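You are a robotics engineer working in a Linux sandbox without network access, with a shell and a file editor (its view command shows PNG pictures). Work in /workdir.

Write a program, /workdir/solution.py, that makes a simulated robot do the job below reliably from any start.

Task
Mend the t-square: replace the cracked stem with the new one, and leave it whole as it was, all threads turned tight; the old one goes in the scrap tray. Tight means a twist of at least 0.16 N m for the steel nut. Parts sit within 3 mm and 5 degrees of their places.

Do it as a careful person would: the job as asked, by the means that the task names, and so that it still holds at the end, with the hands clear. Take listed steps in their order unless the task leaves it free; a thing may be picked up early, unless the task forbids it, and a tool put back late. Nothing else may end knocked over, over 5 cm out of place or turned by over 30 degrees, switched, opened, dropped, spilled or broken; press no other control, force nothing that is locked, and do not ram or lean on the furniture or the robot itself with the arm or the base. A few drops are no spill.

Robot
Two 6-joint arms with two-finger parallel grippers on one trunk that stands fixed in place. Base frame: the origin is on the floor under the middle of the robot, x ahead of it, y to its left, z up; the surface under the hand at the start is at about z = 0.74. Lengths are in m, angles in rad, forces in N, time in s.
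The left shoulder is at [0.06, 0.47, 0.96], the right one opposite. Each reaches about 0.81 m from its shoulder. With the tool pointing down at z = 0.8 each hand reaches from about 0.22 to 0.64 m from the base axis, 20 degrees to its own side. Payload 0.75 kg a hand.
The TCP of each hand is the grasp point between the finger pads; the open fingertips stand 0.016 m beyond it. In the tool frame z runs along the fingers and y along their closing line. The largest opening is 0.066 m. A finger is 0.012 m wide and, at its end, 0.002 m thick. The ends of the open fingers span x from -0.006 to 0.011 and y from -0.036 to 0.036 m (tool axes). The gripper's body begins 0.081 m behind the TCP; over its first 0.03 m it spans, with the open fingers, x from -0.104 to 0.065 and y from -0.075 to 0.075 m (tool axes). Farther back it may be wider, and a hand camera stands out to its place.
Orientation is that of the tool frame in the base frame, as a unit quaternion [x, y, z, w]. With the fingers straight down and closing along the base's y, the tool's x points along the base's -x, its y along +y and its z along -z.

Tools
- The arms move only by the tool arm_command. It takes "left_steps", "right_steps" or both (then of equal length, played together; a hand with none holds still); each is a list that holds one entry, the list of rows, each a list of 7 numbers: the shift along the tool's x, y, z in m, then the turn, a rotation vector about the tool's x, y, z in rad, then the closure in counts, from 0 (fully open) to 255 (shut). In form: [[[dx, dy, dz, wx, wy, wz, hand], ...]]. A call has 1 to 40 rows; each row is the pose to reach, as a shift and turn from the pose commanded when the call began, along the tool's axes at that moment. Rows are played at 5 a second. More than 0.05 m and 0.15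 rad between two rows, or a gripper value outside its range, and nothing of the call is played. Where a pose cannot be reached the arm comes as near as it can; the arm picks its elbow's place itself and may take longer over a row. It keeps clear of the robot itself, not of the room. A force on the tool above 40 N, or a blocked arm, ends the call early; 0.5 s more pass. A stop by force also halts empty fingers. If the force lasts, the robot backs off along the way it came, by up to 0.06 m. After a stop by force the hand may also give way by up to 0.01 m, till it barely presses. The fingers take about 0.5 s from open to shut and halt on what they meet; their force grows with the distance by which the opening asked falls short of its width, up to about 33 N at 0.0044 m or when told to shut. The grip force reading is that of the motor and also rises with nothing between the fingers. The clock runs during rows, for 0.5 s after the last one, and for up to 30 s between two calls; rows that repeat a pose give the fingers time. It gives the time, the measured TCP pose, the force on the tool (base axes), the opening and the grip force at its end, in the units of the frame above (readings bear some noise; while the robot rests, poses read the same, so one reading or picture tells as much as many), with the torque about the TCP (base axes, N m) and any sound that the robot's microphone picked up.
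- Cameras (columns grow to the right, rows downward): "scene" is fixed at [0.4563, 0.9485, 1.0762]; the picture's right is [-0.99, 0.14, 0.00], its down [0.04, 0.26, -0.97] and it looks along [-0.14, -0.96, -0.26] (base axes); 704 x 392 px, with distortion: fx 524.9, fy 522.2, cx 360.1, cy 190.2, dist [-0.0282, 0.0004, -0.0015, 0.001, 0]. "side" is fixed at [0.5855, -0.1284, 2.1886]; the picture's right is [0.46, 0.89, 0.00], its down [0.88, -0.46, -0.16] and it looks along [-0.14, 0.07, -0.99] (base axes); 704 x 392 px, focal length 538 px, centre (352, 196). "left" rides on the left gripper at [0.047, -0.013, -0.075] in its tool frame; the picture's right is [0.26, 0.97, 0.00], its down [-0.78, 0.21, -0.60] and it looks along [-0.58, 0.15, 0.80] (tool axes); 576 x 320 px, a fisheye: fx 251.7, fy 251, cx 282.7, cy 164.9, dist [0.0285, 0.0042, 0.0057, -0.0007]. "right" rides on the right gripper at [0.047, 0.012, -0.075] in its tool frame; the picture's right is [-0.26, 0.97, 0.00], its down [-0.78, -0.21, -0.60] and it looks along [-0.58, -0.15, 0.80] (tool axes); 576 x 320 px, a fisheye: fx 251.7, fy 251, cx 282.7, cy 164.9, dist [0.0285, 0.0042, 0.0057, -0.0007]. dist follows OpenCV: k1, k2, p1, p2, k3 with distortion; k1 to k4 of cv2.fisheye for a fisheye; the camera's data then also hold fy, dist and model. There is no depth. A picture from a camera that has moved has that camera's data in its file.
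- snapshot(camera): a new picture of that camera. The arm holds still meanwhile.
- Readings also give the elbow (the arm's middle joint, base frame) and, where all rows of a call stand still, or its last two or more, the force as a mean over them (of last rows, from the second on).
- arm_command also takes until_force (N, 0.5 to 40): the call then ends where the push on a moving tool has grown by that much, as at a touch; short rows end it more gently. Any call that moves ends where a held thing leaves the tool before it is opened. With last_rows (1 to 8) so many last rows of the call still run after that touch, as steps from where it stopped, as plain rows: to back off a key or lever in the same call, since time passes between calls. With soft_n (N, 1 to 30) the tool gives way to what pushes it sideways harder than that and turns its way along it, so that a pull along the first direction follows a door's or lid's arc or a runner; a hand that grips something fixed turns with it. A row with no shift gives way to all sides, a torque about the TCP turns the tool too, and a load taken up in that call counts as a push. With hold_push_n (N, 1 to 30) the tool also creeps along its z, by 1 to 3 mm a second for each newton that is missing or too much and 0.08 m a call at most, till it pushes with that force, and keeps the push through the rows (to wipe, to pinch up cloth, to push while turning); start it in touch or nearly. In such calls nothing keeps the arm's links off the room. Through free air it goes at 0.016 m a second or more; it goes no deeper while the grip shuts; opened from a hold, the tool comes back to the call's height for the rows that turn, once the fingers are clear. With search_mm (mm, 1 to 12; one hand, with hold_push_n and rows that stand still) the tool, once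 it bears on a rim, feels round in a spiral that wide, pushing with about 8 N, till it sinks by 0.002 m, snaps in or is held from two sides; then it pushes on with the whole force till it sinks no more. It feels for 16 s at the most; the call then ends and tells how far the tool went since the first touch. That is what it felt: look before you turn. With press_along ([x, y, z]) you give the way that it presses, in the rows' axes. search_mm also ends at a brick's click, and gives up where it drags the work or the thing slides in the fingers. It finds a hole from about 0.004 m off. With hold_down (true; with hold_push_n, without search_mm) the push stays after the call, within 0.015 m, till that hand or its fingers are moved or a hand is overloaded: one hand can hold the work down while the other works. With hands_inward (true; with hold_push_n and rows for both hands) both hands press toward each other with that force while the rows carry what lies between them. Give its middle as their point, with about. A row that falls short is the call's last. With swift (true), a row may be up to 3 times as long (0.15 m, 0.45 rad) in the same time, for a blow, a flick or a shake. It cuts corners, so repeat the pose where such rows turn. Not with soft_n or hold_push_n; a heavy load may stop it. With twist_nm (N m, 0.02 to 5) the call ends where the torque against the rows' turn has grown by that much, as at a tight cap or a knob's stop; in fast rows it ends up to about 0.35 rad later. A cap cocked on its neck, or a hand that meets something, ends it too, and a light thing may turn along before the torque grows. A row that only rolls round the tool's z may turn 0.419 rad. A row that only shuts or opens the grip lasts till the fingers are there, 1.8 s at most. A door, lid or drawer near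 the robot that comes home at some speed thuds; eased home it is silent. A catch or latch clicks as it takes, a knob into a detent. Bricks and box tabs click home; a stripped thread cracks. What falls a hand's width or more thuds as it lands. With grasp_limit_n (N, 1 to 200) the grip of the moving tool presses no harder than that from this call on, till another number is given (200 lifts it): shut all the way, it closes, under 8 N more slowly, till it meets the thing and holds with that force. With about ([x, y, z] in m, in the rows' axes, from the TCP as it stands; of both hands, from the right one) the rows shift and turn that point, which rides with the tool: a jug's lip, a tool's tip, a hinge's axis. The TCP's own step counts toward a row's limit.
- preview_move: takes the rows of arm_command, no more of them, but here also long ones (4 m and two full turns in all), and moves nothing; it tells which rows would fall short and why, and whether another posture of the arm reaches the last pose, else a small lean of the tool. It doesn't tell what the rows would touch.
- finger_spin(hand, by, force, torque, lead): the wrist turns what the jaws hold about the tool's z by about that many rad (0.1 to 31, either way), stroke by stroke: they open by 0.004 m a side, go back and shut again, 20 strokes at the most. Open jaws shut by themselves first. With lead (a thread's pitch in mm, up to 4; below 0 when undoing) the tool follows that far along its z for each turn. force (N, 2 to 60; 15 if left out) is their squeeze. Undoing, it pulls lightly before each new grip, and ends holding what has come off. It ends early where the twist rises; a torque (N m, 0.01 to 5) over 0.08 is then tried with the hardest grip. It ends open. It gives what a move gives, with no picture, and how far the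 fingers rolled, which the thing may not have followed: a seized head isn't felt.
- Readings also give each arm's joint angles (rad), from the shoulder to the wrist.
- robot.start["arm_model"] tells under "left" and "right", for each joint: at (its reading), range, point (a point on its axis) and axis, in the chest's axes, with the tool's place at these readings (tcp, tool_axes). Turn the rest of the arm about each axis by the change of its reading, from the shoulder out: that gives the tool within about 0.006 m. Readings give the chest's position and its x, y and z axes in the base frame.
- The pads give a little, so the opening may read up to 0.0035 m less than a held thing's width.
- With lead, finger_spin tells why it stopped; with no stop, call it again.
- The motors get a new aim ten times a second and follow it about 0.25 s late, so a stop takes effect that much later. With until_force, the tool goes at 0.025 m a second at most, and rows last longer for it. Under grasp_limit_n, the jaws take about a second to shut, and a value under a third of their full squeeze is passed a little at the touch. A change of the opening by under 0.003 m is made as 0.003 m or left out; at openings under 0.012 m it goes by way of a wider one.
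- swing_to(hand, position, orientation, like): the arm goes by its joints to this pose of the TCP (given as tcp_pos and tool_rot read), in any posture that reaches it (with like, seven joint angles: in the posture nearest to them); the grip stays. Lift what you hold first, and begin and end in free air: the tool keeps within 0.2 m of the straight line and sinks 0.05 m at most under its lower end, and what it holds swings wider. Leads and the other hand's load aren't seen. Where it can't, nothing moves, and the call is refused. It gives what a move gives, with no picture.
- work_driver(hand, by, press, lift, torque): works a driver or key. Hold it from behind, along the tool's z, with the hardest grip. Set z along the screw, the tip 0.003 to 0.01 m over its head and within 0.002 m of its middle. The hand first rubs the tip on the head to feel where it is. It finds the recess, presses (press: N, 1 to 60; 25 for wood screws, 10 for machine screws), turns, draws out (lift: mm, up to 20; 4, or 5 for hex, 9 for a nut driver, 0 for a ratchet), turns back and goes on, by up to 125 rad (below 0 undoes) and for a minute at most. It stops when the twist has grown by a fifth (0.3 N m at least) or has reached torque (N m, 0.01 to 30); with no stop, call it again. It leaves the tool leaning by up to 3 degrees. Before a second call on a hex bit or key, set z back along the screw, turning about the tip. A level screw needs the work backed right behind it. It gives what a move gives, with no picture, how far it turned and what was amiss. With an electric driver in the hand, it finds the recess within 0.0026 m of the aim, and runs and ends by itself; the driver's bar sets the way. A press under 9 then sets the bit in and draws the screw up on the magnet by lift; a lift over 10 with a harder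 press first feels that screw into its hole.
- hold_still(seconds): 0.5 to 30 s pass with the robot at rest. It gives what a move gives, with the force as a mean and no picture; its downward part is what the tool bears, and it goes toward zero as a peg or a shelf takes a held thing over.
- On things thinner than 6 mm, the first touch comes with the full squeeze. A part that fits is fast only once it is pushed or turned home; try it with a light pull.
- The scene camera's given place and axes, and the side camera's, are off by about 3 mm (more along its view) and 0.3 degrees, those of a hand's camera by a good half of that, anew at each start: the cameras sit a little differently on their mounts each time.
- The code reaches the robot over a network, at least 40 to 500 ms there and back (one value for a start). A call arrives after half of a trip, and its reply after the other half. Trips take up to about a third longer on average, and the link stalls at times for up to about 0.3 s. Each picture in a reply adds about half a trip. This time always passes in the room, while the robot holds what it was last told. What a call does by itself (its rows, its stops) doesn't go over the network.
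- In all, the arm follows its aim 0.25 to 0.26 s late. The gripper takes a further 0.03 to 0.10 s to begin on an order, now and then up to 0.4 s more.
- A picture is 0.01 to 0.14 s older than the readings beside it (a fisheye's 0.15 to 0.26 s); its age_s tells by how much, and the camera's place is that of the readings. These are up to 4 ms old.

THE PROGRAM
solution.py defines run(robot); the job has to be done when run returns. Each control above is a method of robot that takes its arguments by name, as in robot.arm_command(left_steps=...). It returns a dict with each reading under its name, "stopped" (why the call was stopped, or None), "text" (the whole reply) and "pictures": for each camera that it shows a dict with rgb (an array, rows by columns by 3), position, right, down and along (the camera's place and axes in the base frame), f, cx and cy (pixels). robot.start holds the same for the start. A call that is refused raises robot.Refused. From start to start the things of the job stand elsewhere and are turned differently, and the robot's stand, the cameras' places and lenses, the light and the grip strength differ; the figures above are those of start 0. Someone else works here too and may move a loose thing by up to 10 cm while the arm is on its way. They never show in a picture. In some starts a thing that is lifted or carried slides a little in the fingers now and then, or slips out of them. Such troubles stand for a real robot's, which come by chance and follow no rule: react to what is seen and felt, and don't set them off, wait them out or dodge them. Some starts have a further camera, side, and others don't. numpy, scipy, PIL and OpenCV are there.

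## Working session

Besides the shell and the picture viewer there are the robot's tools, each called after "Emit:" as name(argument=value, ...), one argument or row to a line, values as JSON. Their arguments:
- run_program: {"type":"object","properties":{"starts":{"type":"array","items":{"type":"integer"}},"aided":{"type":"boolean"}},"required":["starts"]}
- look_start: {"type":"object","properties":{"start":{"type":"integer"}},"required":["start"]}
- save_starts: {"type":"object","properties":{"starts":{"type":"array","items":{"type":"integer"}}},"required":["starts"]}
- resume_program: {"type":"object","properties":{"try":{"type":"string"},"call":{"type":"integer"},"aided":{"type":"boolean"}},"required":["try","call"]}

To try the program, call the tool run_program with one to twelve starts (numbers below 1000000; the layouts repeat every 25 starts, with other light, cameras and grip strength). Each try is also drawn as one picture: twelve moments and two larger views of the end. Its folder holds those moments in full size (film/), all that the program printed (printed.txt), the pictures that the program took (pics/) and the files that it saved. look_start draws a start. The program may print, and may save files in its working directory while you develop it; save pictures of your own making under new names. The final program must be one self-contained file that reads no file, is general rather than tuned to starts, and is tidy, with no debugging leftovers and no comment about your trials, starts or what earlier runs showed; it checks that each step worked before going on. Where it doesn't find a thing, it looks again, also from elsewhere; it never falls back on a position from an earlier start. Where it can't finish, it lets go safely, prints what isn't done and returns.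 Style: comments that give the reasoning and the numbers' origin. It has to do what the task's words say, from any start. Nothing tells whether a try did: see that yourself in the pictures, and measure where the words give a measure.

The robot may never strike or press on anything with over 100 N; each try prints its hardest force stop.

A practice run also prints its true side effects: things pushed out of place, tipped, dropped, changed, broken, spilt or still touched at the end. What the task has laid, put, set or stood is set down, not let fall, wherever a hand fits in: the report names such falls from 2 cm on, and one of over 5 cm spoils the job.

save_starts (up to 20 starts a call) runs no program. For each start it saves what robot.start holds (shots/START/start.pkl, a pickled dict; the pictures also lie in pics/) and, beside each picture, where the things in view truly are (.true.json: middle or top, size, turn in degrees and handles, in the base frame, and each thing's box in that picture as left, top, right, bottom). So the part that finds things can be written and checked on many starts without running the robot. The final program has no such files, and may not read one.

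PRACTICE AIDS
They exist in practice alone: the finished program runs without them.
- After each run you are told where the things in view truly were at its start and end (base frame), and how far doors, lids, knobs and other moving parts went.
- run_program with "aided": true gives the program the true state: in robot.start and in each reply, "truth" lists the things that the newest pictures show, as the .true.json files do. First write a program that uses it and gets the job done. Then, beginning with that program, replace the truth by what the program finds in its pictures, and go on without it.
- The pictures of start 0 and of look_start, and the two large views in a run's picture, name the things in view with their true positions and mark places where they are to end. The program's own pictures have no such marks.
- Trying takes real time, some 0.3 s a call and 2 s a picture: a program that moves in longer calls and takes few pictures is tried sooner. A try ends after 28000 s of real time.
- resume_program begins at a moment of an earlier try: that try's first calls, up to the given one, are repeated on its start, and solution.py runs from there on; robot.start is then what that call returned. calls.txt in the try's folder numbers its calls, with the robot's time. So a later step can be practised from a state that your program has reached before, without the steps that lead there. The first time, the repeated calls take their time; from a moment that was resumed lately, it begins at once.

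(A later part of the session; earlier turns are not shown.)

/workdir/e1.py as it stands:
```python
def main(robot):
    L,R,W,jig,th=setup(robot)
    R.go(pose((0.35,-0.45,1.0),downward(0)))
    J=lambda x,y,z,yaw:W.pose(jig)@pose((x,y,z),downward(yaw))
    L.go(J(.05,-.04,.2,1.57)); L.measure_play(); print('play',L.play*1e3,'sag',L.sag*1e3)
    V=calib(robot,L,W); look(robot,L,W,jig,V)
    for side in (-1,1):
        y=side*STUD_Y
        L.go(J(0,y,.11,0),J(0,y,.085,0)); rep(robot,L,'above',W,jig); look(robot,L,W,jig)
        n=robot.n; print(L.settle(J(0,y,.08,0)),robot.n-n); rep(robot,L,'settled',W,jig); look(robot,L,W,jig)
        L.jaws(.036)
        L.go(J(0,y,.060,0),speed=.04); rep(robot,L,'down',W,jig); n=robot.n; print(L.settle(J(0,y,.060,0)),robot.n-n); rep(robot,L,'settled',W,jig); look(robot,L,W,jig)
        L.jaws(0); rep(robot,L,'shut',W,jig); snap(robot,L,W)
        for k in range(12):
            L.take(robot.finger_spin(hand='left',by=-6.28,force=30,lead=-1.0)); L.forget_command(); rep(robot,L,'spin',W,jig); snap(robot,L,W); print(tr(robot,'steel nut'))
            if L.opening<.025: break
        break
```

View /workdir/v/a.png

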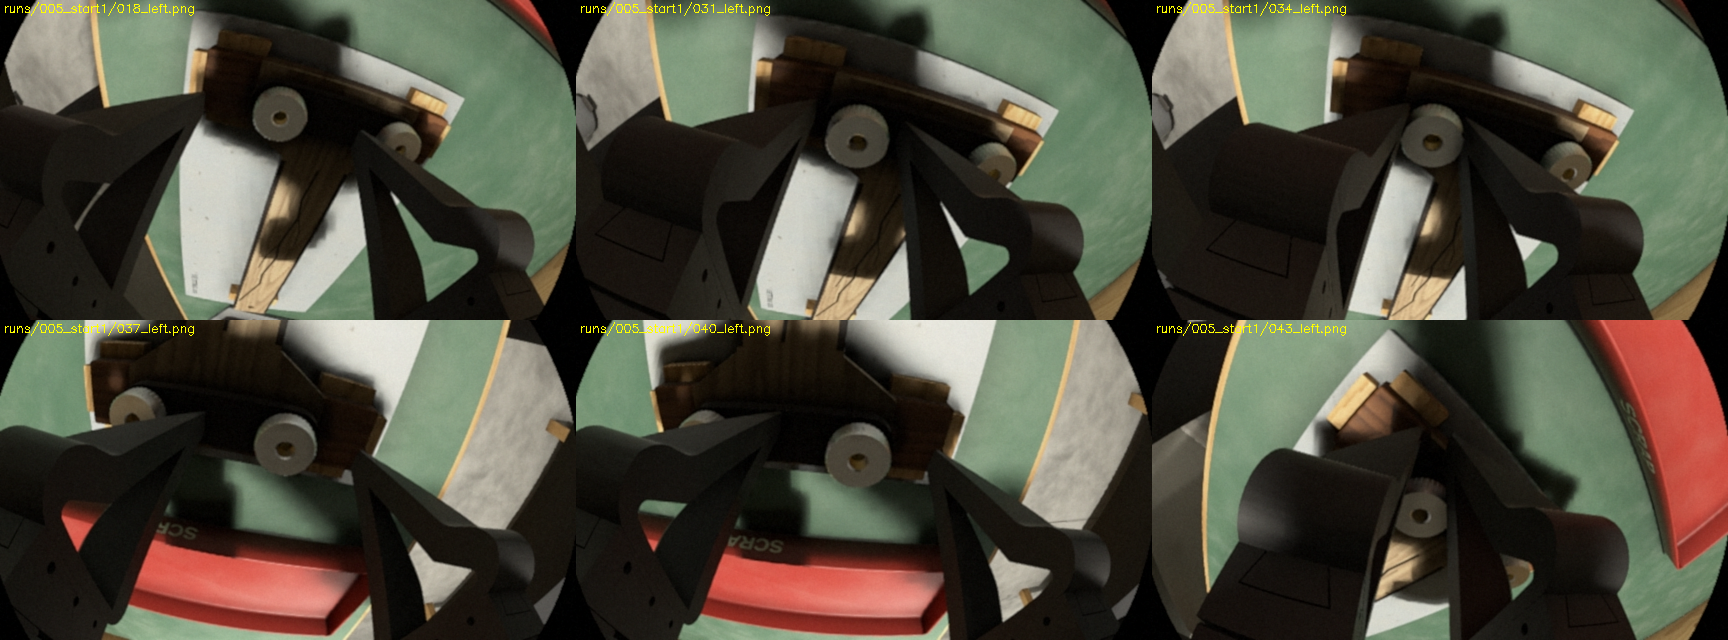

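```bash
cd /workdir && ls && wc -l parts/*.py exp_common.py e1.py dev.py && cat parts/10_geometry.py parts/20_models.py
```

```text
build.sh
bundle.py
dev.py
e1.py
err1.py
exp_base.py
exp_common.py
fing.py
fingers0.py
geo1.py
geo2.py
kin0.py
mont.py
parts
pics
reach.py
runs
shots
solution.py
start0
summ.py
tips.py
tri.py
v
  130 parts/10_geometry.py
  128 parts/20_models.py
  204 parts/30_fit.py
  238 parts/40_arm.py
   77 parts/50_world.py
   42 exp_common.py
   17 e1.py
   37 dev.py
  873 total
import cv2
import numpy as np
from scipy.ndimage import maximum_filter1d
from scipy.spatial.transform import Rotation

MM = 1e-3
DEG = np.pi / 180
UP = np.array([0.0, 0.0, 1.0])


# ---------------------------------------------------------------- poses (4 x 4 matrices)

def turn(vector):
    return Rotation.from_rotvec(vector).as_matrix()


def turn_of(matrix):
    return Rotation.from_matrix(matrix).as_rotvec()


def pose(position=(0, 0, 0), rotation=None):
    T = np.eye(4)
    T[:3, 3] = position
    if rotation is not None:
        T[:3, :3] = rotation
    return T


def flat_pose(x, y, z, yaw=0.0):
    return pose((x, y, z), turn(UP * yaw))


def inverse(T):
    return pose(-T[:3, :3].T @ T[:3, 3], T[:3, :3].T)


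def apply(T, points):
    return np.asarray(points, float) @ T[:3, :3].T + T[:3, 3]


def nudge(step):
    """The pose that a shift and a rotation vector, six numbers in all, stand for."""
    return pose(step[:3], turn(step[3:]))


def step_of(T):
    return np.r_[T[:3, 3], turn_of(T[:3, :3])]


def carry_over(T):
    """6 x 6 matrix that rewrites a small step in T's own axes as a step in the outer axes."""
    R, p = T[:3, :3], T[:3, 3]
    return np.block([[R, np.cross(p, R.T).T], [np.zeros((3, 3)), R]])


def spread(shift, angle):
    """Covariance of a step from standard deviations, one or three for each half."""
    return np.diag(np.r_[np.broadcast_to(shift, 3), np.broadcast_to(angle, 3)] ** 2)


def yaw_of(T):
    return np.arctan2(T[1, 0], T[0, 0])


def wrap(angle, period=2 * np.pi):
    return (angle + period / 2) % period - period / 2


def unit(v):
    v = np.asarray(v, float)
    return v / (np.linalg.norm(v, axis=-1, keepdims=True) + 1e-12)


# ---------------------------------------------------------------- pictures

class View:
    """One picture with its lens. `pose` is the camera's place as the robot gives it."""

    def __init__(self, picture):
        self.rgb = np.asarray(picture["rgb"], np.float32)
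        self.height, self.width = self.rgb.shape[:2]
        self.focal = np.array([picture["f"], picture.get("fy", picture["f"])])
        self.centre = np.array([picture["cx"], picture["cy"]])
        self.fisheye = picture.get("model") == "fisheye"
        self.dist = np.r_[picture.get("dist", []), np.zeros(5)][:5]
        axes = np.array([picture["right"], picture["down"], picture["along"]]).T
        self.pose = pose(picture["position"], Rotation.from_matrix(axes).as_matrix())
        # In logarithms a shadow only adds a constant, so an edge keeps its contrast in the
        # shade of the hand. The 6 grey levels keep the grain of black pixels from blowing up.
        self.log = np.log(cv2.GaussianBlur(self.rgb, (0, 0), 0.6) + 6)

    def project(self, points):
        """Pixels of points in camera axes (OpenCV's two lens models)."""
        x, y, z = np.moveaxis(np.asarray(points, float), -1, 0)
        k = self.dist
        if self.fisheye:
            r = np.hypot(x, y) + 1e-12
            t = np.minimum(np.arctan2(r, z), 2.0)
            scale = t * (1 + k[0] * t**2 + k[1] * t**4 + k[2] * t**6 + k[3] * t**8) / r
            u, v = x * scale, y * scale
        else:
            z = np.maximum(z, 0.5 * np.hypot(x, y) + 1e-9)
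            x, y = x / z, y / z
            r2 = x * x + y * y
            radial = 1 + k[0] * r2 + k[1] * r2**2 + k[4] * r2**3
            u = x * radial + 2 * k[2] * x * y + k[3] * (r2 + 2 * x * x)
            v = y * radial + 2 * k[3] * x * y + k[2] * (r2 + 2 * y * y)
        return np.stack([u, v], -1) * self.focal + self.centre

    def rays(self, pixels):
        """Unit directions, in camera axes, of the hand camera's pixels."""
        xy = (np.asarray(pixels, float) - self.centre) / self.focal
        r = np.linalg.norm(xy, axis=-1, keepdims=True) + 1e-12
        t, k = np.minimum(r, 1.6), self.dist
        for _ in range(6):
            t = np.minimum(r, 1.6) / (1 + k[0] * t**2 + k[1] * t**4 + k[2] * t**6 + k[3] * t**8)
        return np.concatenate([xy / r * np.sin(t), np.cos(t)], -1)

    def inside(self, pixels, margin=3):
        u, v = pixels[..., 0], pixels[..., 1]
        ok = (u > margin) & (v > margin) & (u < self.width - 1 - margin) & (v < self.height - 1 - margin)
        if self.fisheye:  # its picture is a disc as wide as the frame
            ok &= np.linalg.norm(pixels - self.centre, axis=-1) < 0.485 * self.width - margin
        return ok

    def sample(self, image, pixels):
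        """Values of `image` at a 2-D array of pixels."""
        pixels = np.asarray(pixels, np.float32)
        return cv2.remap(image, pixels[..., 0], pixels[..., 1], cv2.INTER_LINEAR,
                         borderMode=cv2.BORDER_REPLICATE)


# ---------------------------------------------------------------- shapes of the things

# Colours in full light. Only their ratios count, so exposure and colour cast drop out.
COLOURS = {
    "mat": (120, 160, 125), "plate": (205, 205, 205), "board": (150, 150, 150),
    "maple": (235, 200, 150), "ebony": (55, 50, 48), "walnut": (115, 75, 55),
    "block": (220, 180, 115), "strip": (50, 50, 52), "steel": (190, 190, 185),
    "brass": (215, 180, 100), "hole": (45, 35, 25), "tray": (200, 70, 65), "finger": (40, 40, 40),
}
LOG_COLOUR = {name: np.log(np.array(rgb, float)) for name, rgb in COLOURS.items()}
SIDE_SHADE = np.log(0.65)  # the lamps hang overhead, so upright faces are the darker ones


class Prism:
    """An upright convex prism; outline (counter-clockwise) and heights are given in mm."""

    def __init__(self, outline, low, high, material, pitch=4.0):
        self.outline = np.array(outline, float) * MM
        self.low, self.high, self.material, self.pitch = low * MM, high * MM, material, pitch * MM

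    def planes(self):
        along = np.roll(self.outline, -1, 0) - self.outline
        normal = unit(np.c_[along[:, 1], -along[:, 0], np.zeros(len(along))])
        offset = (normal[:, :2] * self.outline).sum(1)
        return np.vstack([normal, UP, -UP]), np.r_[offset, self.high, -self.low]

    def rims(self):
        """Points and tangents along the upper and the lower rim."""
        points, tangents = [], []
        for a, b in zip(self.outline, np.roll(self.outline, -1, 0)):
            length = np.linalg.norm(b - a)
            count = max(1, int(round(length / max(self.pitch, length / 40))))
            for share in (np.arange(count) + 0.5) / count:
                for z in (self.high, self.low) if self.high - self.low > MM else (self.high,):
                    points.append(np.r_[a + share * (b - a), z])
                    tangents.append(np.r_[(b - a) / length, 0])
        return np.array(points), np.array(tangents)


def box(x0, x1, y0, y1, low, high, material, pitch=4.0):
    x0, x1 = sorted((x0, x1))
    y0, y1 = sorted((y0, y1))
    return Prism([(x0, y0), (x1, y0), (x1, y1), (x0, y1)], low, high, material, pitch)


def disc(x, y, radius, low, high, material, sides=24):
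    a = np.arange(sides) * 2 * np.pi / sides
    r = radius / np.cos(np.pi / sides)
    return Prism(np.c_[x + r * np.cos(a), y + r * np.sin(a)], low, high, material)


class Shape:
    """A rigid thing made of prisms, with points along its rims to look for in pictures."""

    def __init__(self, prisms):
        self.prisms = prisms
        self.planes = [p.planes() for p in prisms]
        rims = [p.rims() for p in prisms]
        self.points = np.vstack([r[0] for r in rims])
        self.tangents = np.vstack([r[1] for r in rims])
        self.owner = np.concatenate([np.full(len(r[0]), k) for k, r in enumerate(rims)])

    def hit(self, T, rays):
        """Distance and log colour at which the camera's rays meet this shape, posed at T."""
        eye, rays = inverse(T)[:3, 3], rays @ T[:3, :3]
        depth, colour = np.full(len(rays), np.inf), np.zeros((len(rays), 3))
        which = np.full(len(rays), -1)
        for k, (normal, offset) in enumerate(self.planes):
            rate = rays @ normal.T + 1e-12
            t = (offset - normal @ eye) / rate
            entries = np.where(rate < 0, t, -np.inf)
            enter, leave = entries.max(1), np.where(rate > 0, t, np.inf).min(1)
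            first = (enter < leave) & (enter > 0) & (enter < depth)
            upright = entries[first].argmax(1) < len(offset) - 2
            depth[first], which[first] = enter[first], k
            colour[first] = LOG_COLOUR[self.prisms[k].material] + SIDE_SHADE * upright[:, None]
        return depth, colour, which


def pair(make):
    return make(1) + make(-1)


def hole(x, y, radius, top):
    return disc(x, y, radius, top - 0.1, top + 0.02, "hole", 12)


def rounded_bar(radius, reach, low, high, material):
    a = np.linspace(0, np.pi, 9)
    end = np.c_[radius * np.cos(a), reach + radius * np.sin(a)]
    return Prism(np.vstack([end, -end]), low, high, material)


# The parts' sizes in mm, measured in close pictures. The jig's frame has its origin on the mat
# under the middle of the two studs, x along the stem toward its tail, z up. Stem, strip and nut
# have theirs in their lower faces, at the middle of their holes.
STUD_Y, STUD_TOP, PLATE_TOP = 32 * MM, 51 * MM, 14 * MM
STEM_SEAT, STRIP_SEAT, NUT_SEAT = 28 * MM, 33 * MM, 41 * MM
STEM_WIDTH, STRIP_WIDTH, NUT_WIDTH = 44 * MM, 24 * MM, 23 * MM
STEM_HEIGHT, STRIP_HEIGHT, NUT_HEIGHT = 5 * MM, 8 * MM, 13 * MM
JIG = Shape(
    [box(-35, 315, -90, 90, 0, 14, "plate"), box(-18, 18, -75, 75, 14, 27.3, "walnut"),
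     box(245, 265, -30, 30, 14, 28, "block")]
    + pair(lambda s: [box(-14, 14, s * 75.5, s * 84, 14, 22, "block"),
                      box(18.4, 27, s * 44, s * 72, 14, 22, "block"),
                      box(-27, -18.4, s * 44, s * 72, 14, 22, "block"),
                      disc(0, s * 32, 2.5, 28, 51, "brass", 12)]))
STEM = Shape(
    [Prism([(-18, -46), (18, -46), (36, -22), (36, 22), (18, 46), (-18, 46)], 0, 5, "maple"),
     box(36, 286, -19.2, 19.2, 0, 5, "maple"), hole(268, 0, 3.5, 5)]
    + pair(lambda s: [box(36, 281, s * 19.2, s * 22, 0, 5, "ebony"), hole(0, s * 32, 3.2, 5)]))
STRIP = Shape([rounded_bar(12, 35, 0, 8, "strip")])
NUT = Shape([disc(0, 0, 11.5, 0, 13, "steel"), hole(0, 0, 3.3, 13)])

# Straight stretches of the +y finger's outline in the tool frame, shut (mm): two ends, a point
# inside the finger, and how many points to look at. Triangulated from the jaws' known travel.
FINGER_LINES = [((-2.64, 0.3, 14), (-25.02, 6.45, -48), (8, 4, -20), 20),
                ((8.4, 3.23, 15), (15.02, 17.31, -18), (3, 3, 0), 14),
                ((6, 0, 16.87), (-2, 0, 16.28), (3, 2, 10), 5),
                ((24.26, 13, -43), (25.03, 22, -43), (20, 17, -50), 5)]
# Corners of a finger's blade and of its knuckle, for the part of the picture that they hide.
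FINGER_HULLS = [[(8.4, 0, 17), (8.4, 3.3, 17), (-2.6, 0, 16.5), (-25, 6, -48), (19, 26, -38),
                 (-15, 27, -55), (19, 5, -38)],
                [(-25, 6, -48), (0, 5, -75), (17, 27, -75), (25, 27, -53), (25, 26, -42),
                 (25, 7, -45), (19, 26, -38), (-15, 27, -55)]]
TIP = 16 * MM  # the fingertips stand this far beyond the TCP
```

```bash
cd /workdir && cat parts/30_fit.py parts/50_world.py
```

```text
# ---------------------------------------------------------------- fitting shapes to pictures

class Edges:
    """Edge points in camera axes, with their pixels, normals and the colour step to expect."""

    def __init__(self, view, points, tangents, contrast=None, any_hue=False):
        self.view, self.points, self.tangents = view, points, tangents
        self.contrast, self.any_hue = contrast, any_hue
        self.pixels = view.project(points)
        self.along = unit(view.project(points + 1e-5 * tangents) - self.pixels)
        self.normal = np.c_[-self.along[:, 1], self.along[:, 0]]

    def only(self, keep):
        contrast = None if self.contrast is None else self.contrast[keep]
        return Edges(self.view, self.points[keep], self.tangents[keep], contrast, self.any_hue)

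    def jacobian(self):
        """Pixels that each point moves along its normal for a small step in camera axes."""
        moved = [self.view.project(self.points + 1e-6 * e) - self.pixels for e in np.eye(3)]
        shift = np.stack([(m * self.normal).sum(1) for m in moved], 1) / 1e-6
        return np.c_[shift, np.cross(self.points, shift)]

    def profiles(self, image, offsets):
        """The picture across each edge, averaged over 3 pixels along it against the grain."""
        grid = self.pixels[:, None] + offsets[None, :, None] * self.normal[:, None]
        return sum(self.view.sample(image, grid + k * self.along[:, None]) for k in (-1, 0, 1)) / 3

    def answer(self, step):
        """How well colour steps (point x offset x channel) agree with the expected one, 0 to 1.

        Shadows change brightness but not hue, so hue counts three times as much.
        """
        def stretched(c):
            grey = c.mean(-1, keepdims=True)
            return grey + (c - grey) * (0 if self.any_hue else 3)
        want, got = stretched(self.contrast)[:, None], stretched(step)
        size = np.linalg.norm(want, axis=-1)
        along = (want * got).sum(-1) / size
        stray = np.sqrt(np.maximum((got**2).sum(-1) - along**2, 0))
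        return np.tanh(np.maximum(along - 0.6 * stray, 0) / (0.15 + 0.25 * size))

    def table(self, reach):
        """Agreement at whole-pixel offsets from -reach to reach along each normal."""
        values = self.profiles(self.view.log, np.arange(-reach - 1, reach + 2.0))
        return self.answer(values[:, 2:] - values[:, :-2])

    def locate(self, reach):
        """Offset and agreement of the best edge near each point, to a fraction of a pixel."""
        offsets = np.arange(-reach - 1, reach + 1.01, 0.5)
        values = self.profiles(self.view.rgb, offsets) + 6
        step = values[:, 4:] - values[:, :-4]
        agreement = self.answer(np.log(values[:, 4:] / values[:, :-4]))
        # The logarithm would pull the edge to its dark side, so the peak is taken on grey levels.
        slope = (step * unit(self.contrast)[:, None] / values.mean(1, keepdims=True)).sum(-1)
        peak = np.zeros(slope.shape, bool)
        peak[:, 1:-1] = (slope[:, 1:-1] >= slope[:, :-2]) & (slope[:, 1:-1] > slope[:, 2:])
        offsets = offsets[2:-2]
        merit = peak * agreement * np.exp(-0.5 * (offsets / reach) ** 2)
        rows, k = np.arange(len(slope)), np.clip(merit.argmax(1), 1, len(offsets) - 2)
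        a, b, c = slope[rows, k - 1], slope[rows, k], slope[rows, k + 1]
        fraction = np.clip((a - c) / (2 * (a - 2 * b + c) - 1e-9), -0.5, 0.5)
        return offsets[k] + 0.5 * fraction, (peak * agreement)[rows, k]


def visible_edges(view, shape, T, others=(), hidden=None):
    """The rim points of a shape that the camera sees and that part two different colours."""
    edges = Edges(view, apply(T, shape.points), shape.tangents @ T[:3, :3].T)
    keep = view.inside(edges.pixels) & (edges.points[:, 2] > 0.01)
    if hidden is not None:
        keep &= view.sample(hidden, edges.pixels[None])[0] == 0
    edges, owner = edges.only(keep), shape.owner[keep]
    distance = np.linalg.norm(edges.points, axis=1)
    colours, own, covered = [], False, False
    for offset in (-1.2, 1.2, -0.15, 0.15):
        rays = view.rays(edges.pixels + offset * edges.normal)
        depth, colour, which = shape.hit(T, rays)
        colour[np.isinf(depth)] = LOG_COLOUR["mat"]
        for other, place in others:
            other_depth, other_colour, _ = other.hit(place, rays)
            nearer = other_depth < depth
            depth[nearer], colour[nearer], which[nearer] = other_depth[nearer], other_colour[nearer], -1
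        colours.append(colour)
        if abs(offset) < 1:
            own, covered = own | (which == owner), covered | (depth < distance - 1.0 * MM)
    edges.contrast = colours[1] - colours[0]
    close = colours[3] - colours[2]
    # The fold between two faces of one material may be lit either way, so it is left out.
    distinct = np.abs(np.abs(close) + SIDE_SHADE).max(1) > 0.001
    keep = own & ~covered & distinct & (np.linalg.norm(close, axis=1) > 0.1)
    keep &= (unit(close) * unit(edges.contrast)).sum(1) > 0.8
    keep &= np.abs((unit(edges.points) * edges.tangents).sum(1)) < 0.97
    return edges.only(keep)


class Fit:
    """A pose in camera axes, its covariance, and the share of the expected edges that were found."""

    def __init__(self, T, covariance=None, support=0.0, count=0, information=None):
        self.T, self.covariance, self.support, self.count = T, covariance, support, count
        self.information = information


def search(edges, covariance, rng):
    """The step within the prior that brings most points onto edges: a shrinking random search."""
    J = edges.jacobian()
    root = np.linalg.cholesky(covariance + 1e-14 * np.eye(6))
    motion = J @ root
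    reach = int(np.clip(3 * np.percentile(np.linalg.norm(motion, axis=1), 80), 4, 70))
    table = edges.table(reach)
    rows = np.arange(len(J))
    samples = np.vstack([np.zeros(6), 1.2 * rng.standard_normal((6000, 6))])
    blur = reach / 9
    while True:
        width = 2 * int(blur) + 1
        wide = cv2.blur(maximum_filter1d(table, width, axis=1), (width, 1))
        wide = np.pad(wide - 0.8 * wide.mean(1, keepdims=True), ((0, 0), (1, 1)))
        index = np.clip(np.rint(samples @ motion.T).astype(int) + reach + 1, 0, 2 * reach + 2)
        score = wide[rows, index].mean(1) - 0.002 * (samples**2).sum(1)
        best = samples[np.argsort(-score)[:40]]
        if blur < 0.6:
            return root @ best[0]
        # Scatter anew around the best, by as much as moves the points about one blur width.
        local = np.linalg.inv(motion.T @ motion / len(J) / (0.6 * blur) ** 2 + 4 * np.eye(6))
        scatter = rng.standard_normal((2000, 6)) @ np.linalg.cholesky(local).T
        samples = np.vstack([best, np.repeat(best, 50, 0) + scatter])
        blur *= 0.7


def fit(edges_at, T, covariance, least=12):
    """Fits a pose to a picture. `edges_at(T)` gives the edges to expect at a pose."""
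    rng = np.random.default_rng(0)
    guess, prior = T, np.linalg.inv(covariance + 1e-14 * np.eye(6))
    edges = edges_at(T)
    if len(edges.points) < least:
        return Fit(T)
    stride = 1 + len(edges.points) // 400
    T = nudge(search(edges.only(slice(None, None, stride)), covariance, rng)) @ T
    for reach in (4, 3, 2, 2):
        edges = edges_at(T)
        if len(edges.points) < least:
            return Fit(T)
        offset, agreement = edges.locate(reach)
        J, step, error = edges.jacobian(), np.zeros(6), step_of(T @ inverse(guess))
        for _ in range(5):
            miss = offset - J @ step
            # Neighbouring points err together, so each counts as good to a whole pixel only.
            weight = agreement**2 / (1 + (miss / (0.3 * reach)) ** 2) ** 2
            information = J.T @ (weight[:, None] * J)
            step = np.linalg.solve(information + prior, J.T @ (weight * offset) - prior @ error)
        T = nudge(step) @ T
    found = (agreement > 0.3) & (np.abs(offset - J @ step) < 1.0)
    result = Fit(T, np.linalg.inv(information + prior), found.mean(), int(found.sum()), information)
    result.edges, result.found, result.miss = edges, found, offset - J @ step
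    return result


def finger_points(points, side, opening):
    return (np.array(points, float) * MM + [0, opening / 2, 0]) * [1, side, 1]


def finger_edges(view, tool, opening):
    """The fingers' outline: dark inside, lighter outside, whatever lies behind it."""
    points, tangents, within = [], [], []
    for side in (1, -1):
        for a, b, inner, count in FINGER_LINES:
            a, b, inner = finger_points([a, b, inner], side, opening)
            points += list(np.linspace(a, b, count))
            tangents += [unit(b - a)] * count
            within += [inner] * count
    edges = Edges(view, apply(tool, points), np.array(tangents) @ tool[:3, :3].T, any_hue=True)
    outward = np.sign(((edges.pixels - view.project(apply(tool, within))) * edges.normal).sum(1))
    edges.contrast = outward[:, None] * np.ones(3)
    return edges.only(view.inside(edges.pixels, 8))


def finger_mask(view, tool, opening):
    mask = np.zeros((view.height, view.width), np.uint8)
    for side in (1, -1):
        for hull in FINGER_HULLS:
            corners = apply(tool, finger_points(hull, side, opening))
            # Straight edges bend in a fisheye, so points between the corners are added.
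            cloud = np.vstack([(1 - t) * corners[:, None] + t * corners for t in (0, 0.25, 0.5)])
            outline = cv2.convexHull(view.project(cloud.reshape(-1, 3)).astype(np.int32))
            cv2.fillConvexPoly(mask, outline, 1)
    return cv2.dilate(mask, np.ones((9, 9), np.uint8)).astype(np.float32)


class Group(Shape):
    """Several shapes that lie together, each at its own pose."""

    def __init__(self, members):
        self.prisms, self.planes, points, tangents, owner = [], [], [], [], []
        for shape, T in members:
            owner.append(shape.owner + len(self.prisms))
            self.prisms += shape.prisms
            for normal, offset in shape.planes:
                normal = normal @ T[:3, :3].T
                self.planes.append((normal, offset + normal @ T[:3, 3]))
            points.append(apply(T, shape.points))
            tangents.append(shape.tangents @ T[:3, :3].T)
        self.points, self.tangents = np.vstack(points), np.vstack(tangents)
        self.owner = np.concatenate(owner)


# ---------------------------------------------------------------- what is where

MAT = 0.74


class Thing:
    """Something that lies flat at a known height; its x, y and yaw are part of the map."""

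    def __init__(self, name, shape, index):
        self.name, self.shape, self.span = name, shape, slice(index, index + 3)
        self.z = MAT


class Map:
    """A Kalman filter over both arms' reading errors and the things' places.

    A picture shows only how a thing lies to the camera. But things lie level at known heights,
    which gives the hand's true lean and height, and the arm's travel between pictures sorts
    out the rest.
    """

    ERROR = spread(5 * MM, 3 * DEG)  # "some millimetres and mostly 2 to 6 degrees"

    def __init__(self, arms):
        self.arms = arms
        self.spans = {arm: slice(6 * k, 6 * k + 6) for k, arm in enumerate(arms)}
        self.state = np.zeros(6 * len(arms))
        self.covariance = np.kron(np.eye(len(arms)), self.ERROR)
        self.last = {arm: arm.read for arm in arms}

    def add(self, name, shape):
        thing = Thing(name, shape, len(self.state))
        self.state = np.r_[self.state, 0, 0, 0]
        self.covariance = np.pad(self.covariance, (0, 3))
        return thing

    def pose(self, thing):
        x, y, yaw = self.state[thing.span]
        return flat_pose(x, y, thing.z, yaw)

    def put(self, thing, T, shift, angle):
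        """Sets a thing's place anew, as uncertain as given."""
        self.state[thing.span], thing.z = (T[0, 3], T[1, 3], yaw_of(T)), T[2, 3]
        self.covariance[thing.span, :] = self.covariance[:, thing.span] = 0
        self.covariance[thing.span, thing.span] = np.diag([shift, shift, angle]) ** 2

    def loosen(self, thing, shift, angle):
        self.covariance[thing.span, thing.span] += np.diag([shift, shift, angle]) ** 2

    def drift(self, arm):
        """The reading error changes with posture: about 3 % of the way, and with the wrist's turn."""
        moved = gap(self.last[arm], arm.read)
        way, turned = np.linalg.norm(moved[:3]), np.linalg.norm(moved[3:])
        self.last[arm] = arm.read
        span = self.spans[arm]
        self.covariance[span, span] += spread(min(0.25 * MM + 0.03 * way + 0.7 * MM * turned, 5 * MM),
                                              min(0.1 * DEG + 4 * DEG * way + 0.25 * DEG * turned, 1.5 * DEG))

    def expect(self, arm, thing):
        """The thing's pose in camera axes, how the state moves it, and its covariance."""
        camera = inverse(arm.tool @ inverse(arm.mount))
        T = self.pose(thing)
        H = np.zeros((6, len(self.state)))
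        H[:, self.spans[arm]] = -carry_over(camera @ pose(arm.tool[:3, 3])) @ arm.swing(arm.read)
        H[:, thing.span] = carry_over(camera @ pose(T[:3, 3]))[:, [0, 1, 5]]
        return camera @ T, H, H @ self.covariance @ H.T

    def correct(self, arm, thing, found):
        expected, H, prior = self.expect(arm, thing)
        gain = self.covariance @ H.T @ np.linalg.inv(prior)
        self.state = self.state + gain @ step_of(found.T @ inverse(expected))
        self.covariance = self.covariance - gain @ (prior - found.covariance) @ gain.T
        self.covariance = (self.covariance + self.covariance.T) / 2
        for each in self.arms:
            each.error = self.state[self.spans[each]]
```

```bash
cd /workdir && cat parts/40_arm.py exp_common.py e1.py
```

```text
# ---------------------------------------------------------------- the arms

class GiveUp(Exception):
    """A step could not be finished; the text says which."""


MOVING = [0, 1, 3, 4, 5, 6]  # the third of the seven joints read is fixed
OPENING = 0.066


def downward(yaw):
    """Fingers straight down, the side away from the camera (the tool's -x) facing `yaw`."""
    return turn(UP * yaw) @ np.diag([-1.0, 1.0, -1.0])


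class Chain:
    """The arm's kinematics, from the axes that the robot gives at the start."""

    def __init__(self, model, chest):
        self.zero = np.array(model["at"])[MOVING]
        self.low, self.high = np.array(model["range"])[MOVING].T
        self.points = np.array(model["point"])[MOVING] + chest
        self.axes = unit(np.array(model["axis"])[MOVING])
        self.tool = pose(np.array(model["tcp"]) + chest,
                         Rotation.from_matrix(np.array(model["tool_axes"]).T).as_matrix())
        self.shoulder = self.points[1]

    def forward(self, q, jacobian=False):
        T, lines = np.eye(4), []
        for point, axis, R in zip(self.points, self.axes, turn(self.axes * (q - self.zero)[:, None])):
            lines.append((apply(T, point), T[:3, :3] @ axis))
            T = T @ pose(point - R @ point, R)
        T = T @ self.tool
        if not jacobian:
            return T
        points, axes = np.array(lines).transpose(1, 0, 2)
        return T, np.c_[np.cross(axes, T[:3, 3] - points), axes].T

    def solve(self, target, q):
        """Joint angles for a pose, near q; None if the arm does not get there."""
        q = np.array(q, float)
        for _ in range(40):
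            T, J = self.forward(q, True)
            miss = gap(T, target)
            if np.abs(miss).max() < 1e-6:
                return q
            step = np.linalg.solve(J.T @ J + 1e-7 * np.eye(6), J.T @ miss)
            q += step * min(1, 0.4 / np.abs(step).max())
            q[2] = max(q[2], self.low[2] + 0.02)  # the elbow stays up
        return None

    def allows(self, q, margin=0.04):
        return q is not None and (q > self.low + margin).all() and (q < self.high - margin).all()


def gap(a, b):
    """Shift and turn, in base axes, from pose a to pose b."""
    return np.r_[b[:3, 3] - a[:3, 3], turn_of(b[:3, :3] @ a[:3, :3].T)]


def shifted(T, step):
    step = np.r_[step, np.zeros(6)][:6]
    return pose(T[:3, 3] + step[:3], turn(step[3:]) @ T[:3, :3])


class Arm:
    """One arm, commanded in true poses of its TCP.

    Two things stand between a command and the fingertips. Friction lets each joint trail its
    command by up to `play`, so every row is pushed on by that much in the way the joint has to
    go. And the readings are some mm and degrees off the truth: `error` (shift and turn about the
    TCP, in axes that swing with the arm) is kept up to date from the hand camera's pictures.
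    """

    def __init__(self, robot, side):
        self.robot, self.side = robot, side
        self.chain = Chain(robot.start["arm_model"][side], np.array(robot.start["chest position"]))
        self.error = np.zeros(6)
        self.play = np.array([3.0, 10.0, 7.0, 8.0, 3.0, 4.0]) * 1e-3  # until it is measured
        self.sag = np.array([0.0, -10.0, 3.0, 0.0, -2.5, 0.0]) * 1e-3  # lag in mid-play
        self.slack = -self.sag
        self.closure = 0.0
        self.take(robot.start)
        self.command = self.q.copy()

    def take(self, reply):
        """Notes a reply's readings. The TCP reads finer than the joints, so it refines them."""
        self.reply, side = reply, self.side
        q = np.array(reply[side + "_joint angles"])[MOVING]
        T, J = self.chain.forward(q, True)
        self.read = pose(reply[side + "_tcp_pos"], T[:3, :3])
        J = J[:3]
        self.q = q + J.T @ np.linalg.solve(J @ J.T + 0.02 * np.eye(3), self.read[:3, 3] - T[:3, 3])
        self.opening = reply[side + "_gripper_width"]

    def swing(self, T):
        """6 x 6 matrix from the axes of `error` to base axes, with the TCP at T."""
        out = T[:2, 3] - self.chain.shoulder[:2]
        return np.kron(np.eye(2), turn(UP * np.arctan2(out[1], out[0])))

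    @property
    def tool(self):
        """Where the TCP truly is."""
        return shifted(self.read, self.swing(self.read) @ self.error)

    def reading_at(self, T):
        return shifted(T, -self.swing(T) @ self.error)

    def joints_at(self, T):
        """Joint angles for a true pose, the wrist within half a turn; None if out of reach."""
        out, now = T[:2, 3] - self.chain.shoulder[:2], self.chain.tool[:2, 3] - self.chain.shoulder[:2]
        q = np.array([0.0, 0.5, 1.4, 0.0, 1.25, 0.0])
        swung = wrap(np.arctan2(out[1], out[0]) - np.arctan2(now[1], now[0]))
        q[0] = self.chain.zero[0] + swung * self.chain.axes[0, 2]
        target = self.reading_at(T)
        apart = self.chain.forward(q)[:3, :3].T @ target[:3, :3]
        q[5] = -yaw_of(apart) * -np.sign(self.chain.axes[5] @ self.chain.tool[:3, 2])
        q = self.chain.solve(target, q)
        if q is not None:
            q[5] = wrap(q[5])
        return q if self.chain.allows(q) else None

    def line(self, q, goal, speed):
        """Joint angles, one for each row, along a straight line from q to the joints `goal`."""
        a, b = self.chain.forward(q), self.chain.forward(goal)
        # The wrist cannot pass its stop, so the turn about the vertical follows the joints.
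        axes = self.chain.axes
        spin = (goal[0] - q[0]) * np.sign(axes[0, 2]) + (goal[5] - q[5]) * np.sign(axes[5, 2])
        spin += wrap(yaw_of(b @ inverse(a)) - spin)
        rest = turn_of(turn(-UP * spin) @ b[:3, :3] @ a[:3, :3].T)
        count = int(np.ceil(max(np.linalg.norm(b[:3, 3] - a[:3, 3]) / (0.2 * speed),
                                (abs(spin) + np.linalg.norm(rest)) / 0.11, 1)))
        path = []
        for share in np.arange(1, count + 1) / count:
            T = pose(a[:3, 3] + share * (b[:3, 3] - a[:3, 3]),
                     turn(UP * spin * share) @ turn(rest * share) @ a[:3, :3])
            q = self.chain.solve(T, q)
            if not self.chain.allows(q, 0.0):
                raise GiveUp(f"the {self.side} arm cannot follow a way that it needs")
            path.append(q)
        return path

    def send(self, commands, closures=None, **options):
        """Plays joint commands as rows; the reply's readings are noted."""
        closures = [self.closure] * len(commands) if closures is None else closures
        for first in range(0, len(commands), 40):
            origin = inverse(self.chain.forward(self.command))
            batch = list(zip(commands, closures))[first:first + 40]
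            steps = [step_of(origin @ self.chain.forward(c)) for c, _ in batch]
            # Rows turn from the call's first pose, so a call ends before half a turn is reached.
            wide = [k for k, step in enumerate(steps) if np.linalg.norm(step[3:]) > 2.8]
            if wide:
                cut = first + wide[0]
                self.send(commands[first:cut], closures[first:cut], **options)
                return self.send(commands[cut:], closures[cut:], **options)
            rows = [[float(x) for x in step] + [float(c)] for step, (_, c) in zip(steps, batch)]
            self.take(self.robot.arm_command(**{self.side + "_steps": [rows]}, **options))
            self.command, self.closure = batch[-1][0].copy(), batch[-1][1]
            if self.reply["stopped"] or "out of reach" in self.reply["text"]:
                self.forget_command()
                break
        return self.reply

    def forget_command(self):
        """After the robot has changed the command by itself, it is taken to be in mid-play."""
        self.slack = np.zeros(6)
        self.command = self.q + self.sag

    def follow(self, path, hold=1, free=True, **options):
        """Moves the joints along a path, each pushed through its play."""
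        commands, last, slack = [], self.q.copy(), self.slack.copy()
        offset = self.command - self.q - self.slack
        for q in path:
            moving = np.abs(q - last) > 4e-4
            slack = np.where(moving, np.sign(q - last) * self.play, slack)
            last = np.where(moving, q, last)
            commands.append(last + slack + offset)
        before = self.q.copy()
        self.send(commands + commands[-1:] * hold, **options)
        if not self.reply["stopped"]:
            lag = self.command - self.q - offset
            went = np.abs(self.q - before) > 3e-3
            if free:
                self.slack = np.where(went, slack, np.clip(lag, -self.play, self.play))
            else:
                self.slack = lag
        return self.reply

    def go(self, *poses, speed=0.15, **options):
        """Straight lines through true poses."""
        path, q = [], self.q
        for T in poses:
            goal = self.joints_at(T)
            if goal is None:
                raise GiveUp(f"the {self.side} arm cannot reach {np.round(T[:3, 3], 3)}")
            path += self.line(q, goal, speed)
            q = goal
        return self.follow(path, **options)

    def settle(self, T, across=0.4 * MM, height=1.0 * MM, angle=0.7 * DEG, point=(0, 0, 0)):
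        """Corrects until a point of the tool is where it would be with the TCP at T."""
        for _ in range(8):
            miss = gap(self.tool @ pose(point), T @ pose(point))
            if np.hypot(*miss[:2]) < across and abs(miss[2]) < height and np.abs(miss[3:]).max() < angle:
                return True
            J = self.chain.forward(self.q, True)[1]
            J[:3] += np.cross(J[3:].T, self.read[:3, :3] @ point).T
            # The big joints stick and jump by a millimetre, so the wrist does what it can.
            weight = 1 / np.array([across, across, height, angle, angle, angle]) ** 2
            step = np.linalg.solve(J, miss)
            if abs(miss[2]) < height:
                W = J[:, 3:]
                fine = np.linalg.solve(W.T @ (weight[:, None] * W), W.T @ (weight * miss))
                if (np.abs(miss - W @ fine) * np.sqrt(weight)).max() < 0.8:
                    step = np.r_[0, 0, 0, fine]
            self.follow([self.q + step])
        return False

    def measure_play(self):
        """Rocks every joint to and fro; half of what it loses on turning round is its play."""
        swing = np.array([0.02, 0.045, -0.035, 0.035, 0.025, 0.03])
        centre, lags = self.command.copy(), []
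        for way in (1, -1, 1):
            for share in (0.75, 1.0):
                self.send([centre + way * share * swing] * 2)
            lags.append(self.command - self.q)
        found = np.abs(lags[0] + lags[2] - 2 * lags[1]) / 4
        self.sag = (lags[0] + lags[2] + 2 * lags[1]) / 4
        # Too much would overshoot back and forth; too little only takes one more correction.
        self.play = np.clip(0.85 * found, 1e-3, 0.02)
        self.slack = np.sign(swing) * self.play

    def jaws(self, opening, **options):
        """Opens or shuts the fingers to a width, the arm standing still."""
        closure = float(np.clip(255 * (1 - opening / OPENING), 0, 255))
        return self.send([self.command] * 2, [closure] * 2, **options)

import pickle
LOG=[]
class Spy:
    def __init__(s,robot): s.r=robot; s.start=robot.start; s.Refused=robot.Refused; s.n=0
    def __getattr__(s,name):
        def call(**kw):
            r=getattr(s.r,name)(**kw); s.n+=1; s.last=r
            LOG.append((name,kw,r)); return r
        return call
def tr(robot,name):
    return [(t['centre'],t['yaw'],t['tilt']) for t in robot.last.get('truth',[]) if t['name']==name and 'centre' in t]
def extra(r):
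    return [l for l in r['text'].split('\n') if not any(l.startswith(k) for k in ('left_','right_','chest','time','left joints','right joints'))]
def rep(robot,arm,tag,W=None,jig=None):
    r=arm.reply; T=arm.tool if W is None else inverse(W.pose(jig))@arm.tool
    print(f'[{robot.n}] {tag} t={r["time"]} tcp',np.round(T[:3,3]*1e3,1),'tilt',np.round(T[:2,2]/DEG,1),'j6 %.2f'%arm.q[5],'w',arm.opening,'F',r.get(arm.side+'_mean force',r[arm.side+'_force']),'M',r[arm.side+'_ft_torque'],'g',r[arm.side+'_grasp_force'],r['stopped'],extra(r))
def snap(robot,arm,W):
    V=View(robot.snapshot(camera=arm.side)['pictures'][arm.side]); W.drift(arm); return V
def calib(robot,arm,W):
    V=snap(robot,arm,W)
    if not hasattr(arm,'mount'): arm.mount=inverse(V.pose)@arm.read; arm.mcov=spread(2*MM,.12*DEG)
    f=fit(lambda T:finger_edges(V,T,arm.opening),arm.mount,arm.mcov); print('mount',f.support,inverse(f.T)[:3,3]*1e3)
    if f.support>.6: arm.mount=f.T; arm.mcov=f.covariance
    return V
def look(robot,arm,W,thing,V=None,others=()):
    V=V or snap(robot,arm,W); T,H,S=W.expect(arm,thing); hid=finger_mask(V,arm.mount,arm.opening)
    f=fit(lambda T:visible_edges(V,thing.shape,T,others,hid),T,S); b=inverse(W.pose(thing))@arm.tool
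    if f.support>.4: W.correct(arm,thing,f)
    a=inverse(W.pose(thing))@arm.tool
    print(f'[{robot.n}] look',thing.name,'%.2f %d'%(f.support,f.count),'change',np.round(gap(b,a)[:3]*1e3,2),np.round(gap(b,a)[3:]/DEG,2),'err',np.round(arm.error[:3]*1e3,1),np.round(arm.error[3:]/DEG,1),'yaw %.1f'%(yaw_of(W.pose(thing))/DEG))
    return V,f
def jig_with(stem,strip,nuts):
    return Group([(JIG,pose())]+[(STEM,pose((0,0,STEM_SEAT)))]*stem+[(STRIP,pose((0,0,STRIP_SEAT)))]*strip+[(NUT,pose((0,s*STUD_Y,NUT_SEAT))) for s in nuts])
def setup(robot):
    th={t['name']:t for t in robot.start['truth'] if 'centre' in t}
    L=Arm(robot,'left');R=Arm(robot,'right');W=Map([L,R]);jig=W.add('jig',jig_with(1,1,(1,-1)))
    c=th['clamp strip']; W.put(jig,flat_pose(*c['centre'][:2],MAT,c['yaw']*DEG),5*MM,1*DEG)
    return L,R,W,jig,th
def run(robot):
    try: main(Spy(robot))
    finally: pickle.dump(LOG,open('log.pkl','wb'))
def main(robot):
    L,R,W,jig,th=setup(robot)
    R.go(pose((0.35,-0.45,1.0),downward(0)))
    J=lambda x,y,z,yaw:W.pose(jig)@pose((x,y,z),downward(yaw))
    L.go(J(.05,-.04,.2,1.57)); L.measure_play(); print('play',L.play*1e3,'sag',L.sag*1e3)
    V=calib(robot,L,W); look(robot,L,W,jig,V)
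    for side in (-1,1):
        y=side*STUD_Y
        L.go(J(0,y,.11,0),J(0,y,.085,0)); rep(robot,L,'above',W,jig); look(robot,L,W,jig)
        n=robot.n; print(L.settle(J(0,y,.08,0)),robot.n-n); rep(robot,L,'settled',W,jig); look(robot,L,W,jig)
        L.jaws(.036)
        L.go(J(0,y,.060,0),speed=.04); rep(robot,L,'down',W,jig); n=robot.n; print(L.settle(J(0,y,.060,0)),robot.n-n); rep(robot,L,'settled',W,jig); look(robot,L,W,jig)
        L.jaws(0); rep(robot,L,'shut',W,jig); snap(robot,L,W)
        for k in range(12):
            L.take(robot.finger_spin(hand='left',by=-6.28,force=30,lead=-1.0)); L.forget_command(); rep(robot,L,'spin',W,jig); snap(robot,L,W); print(tr(robot,'steel nut'))
            if L.opening<.025: break
        break
```

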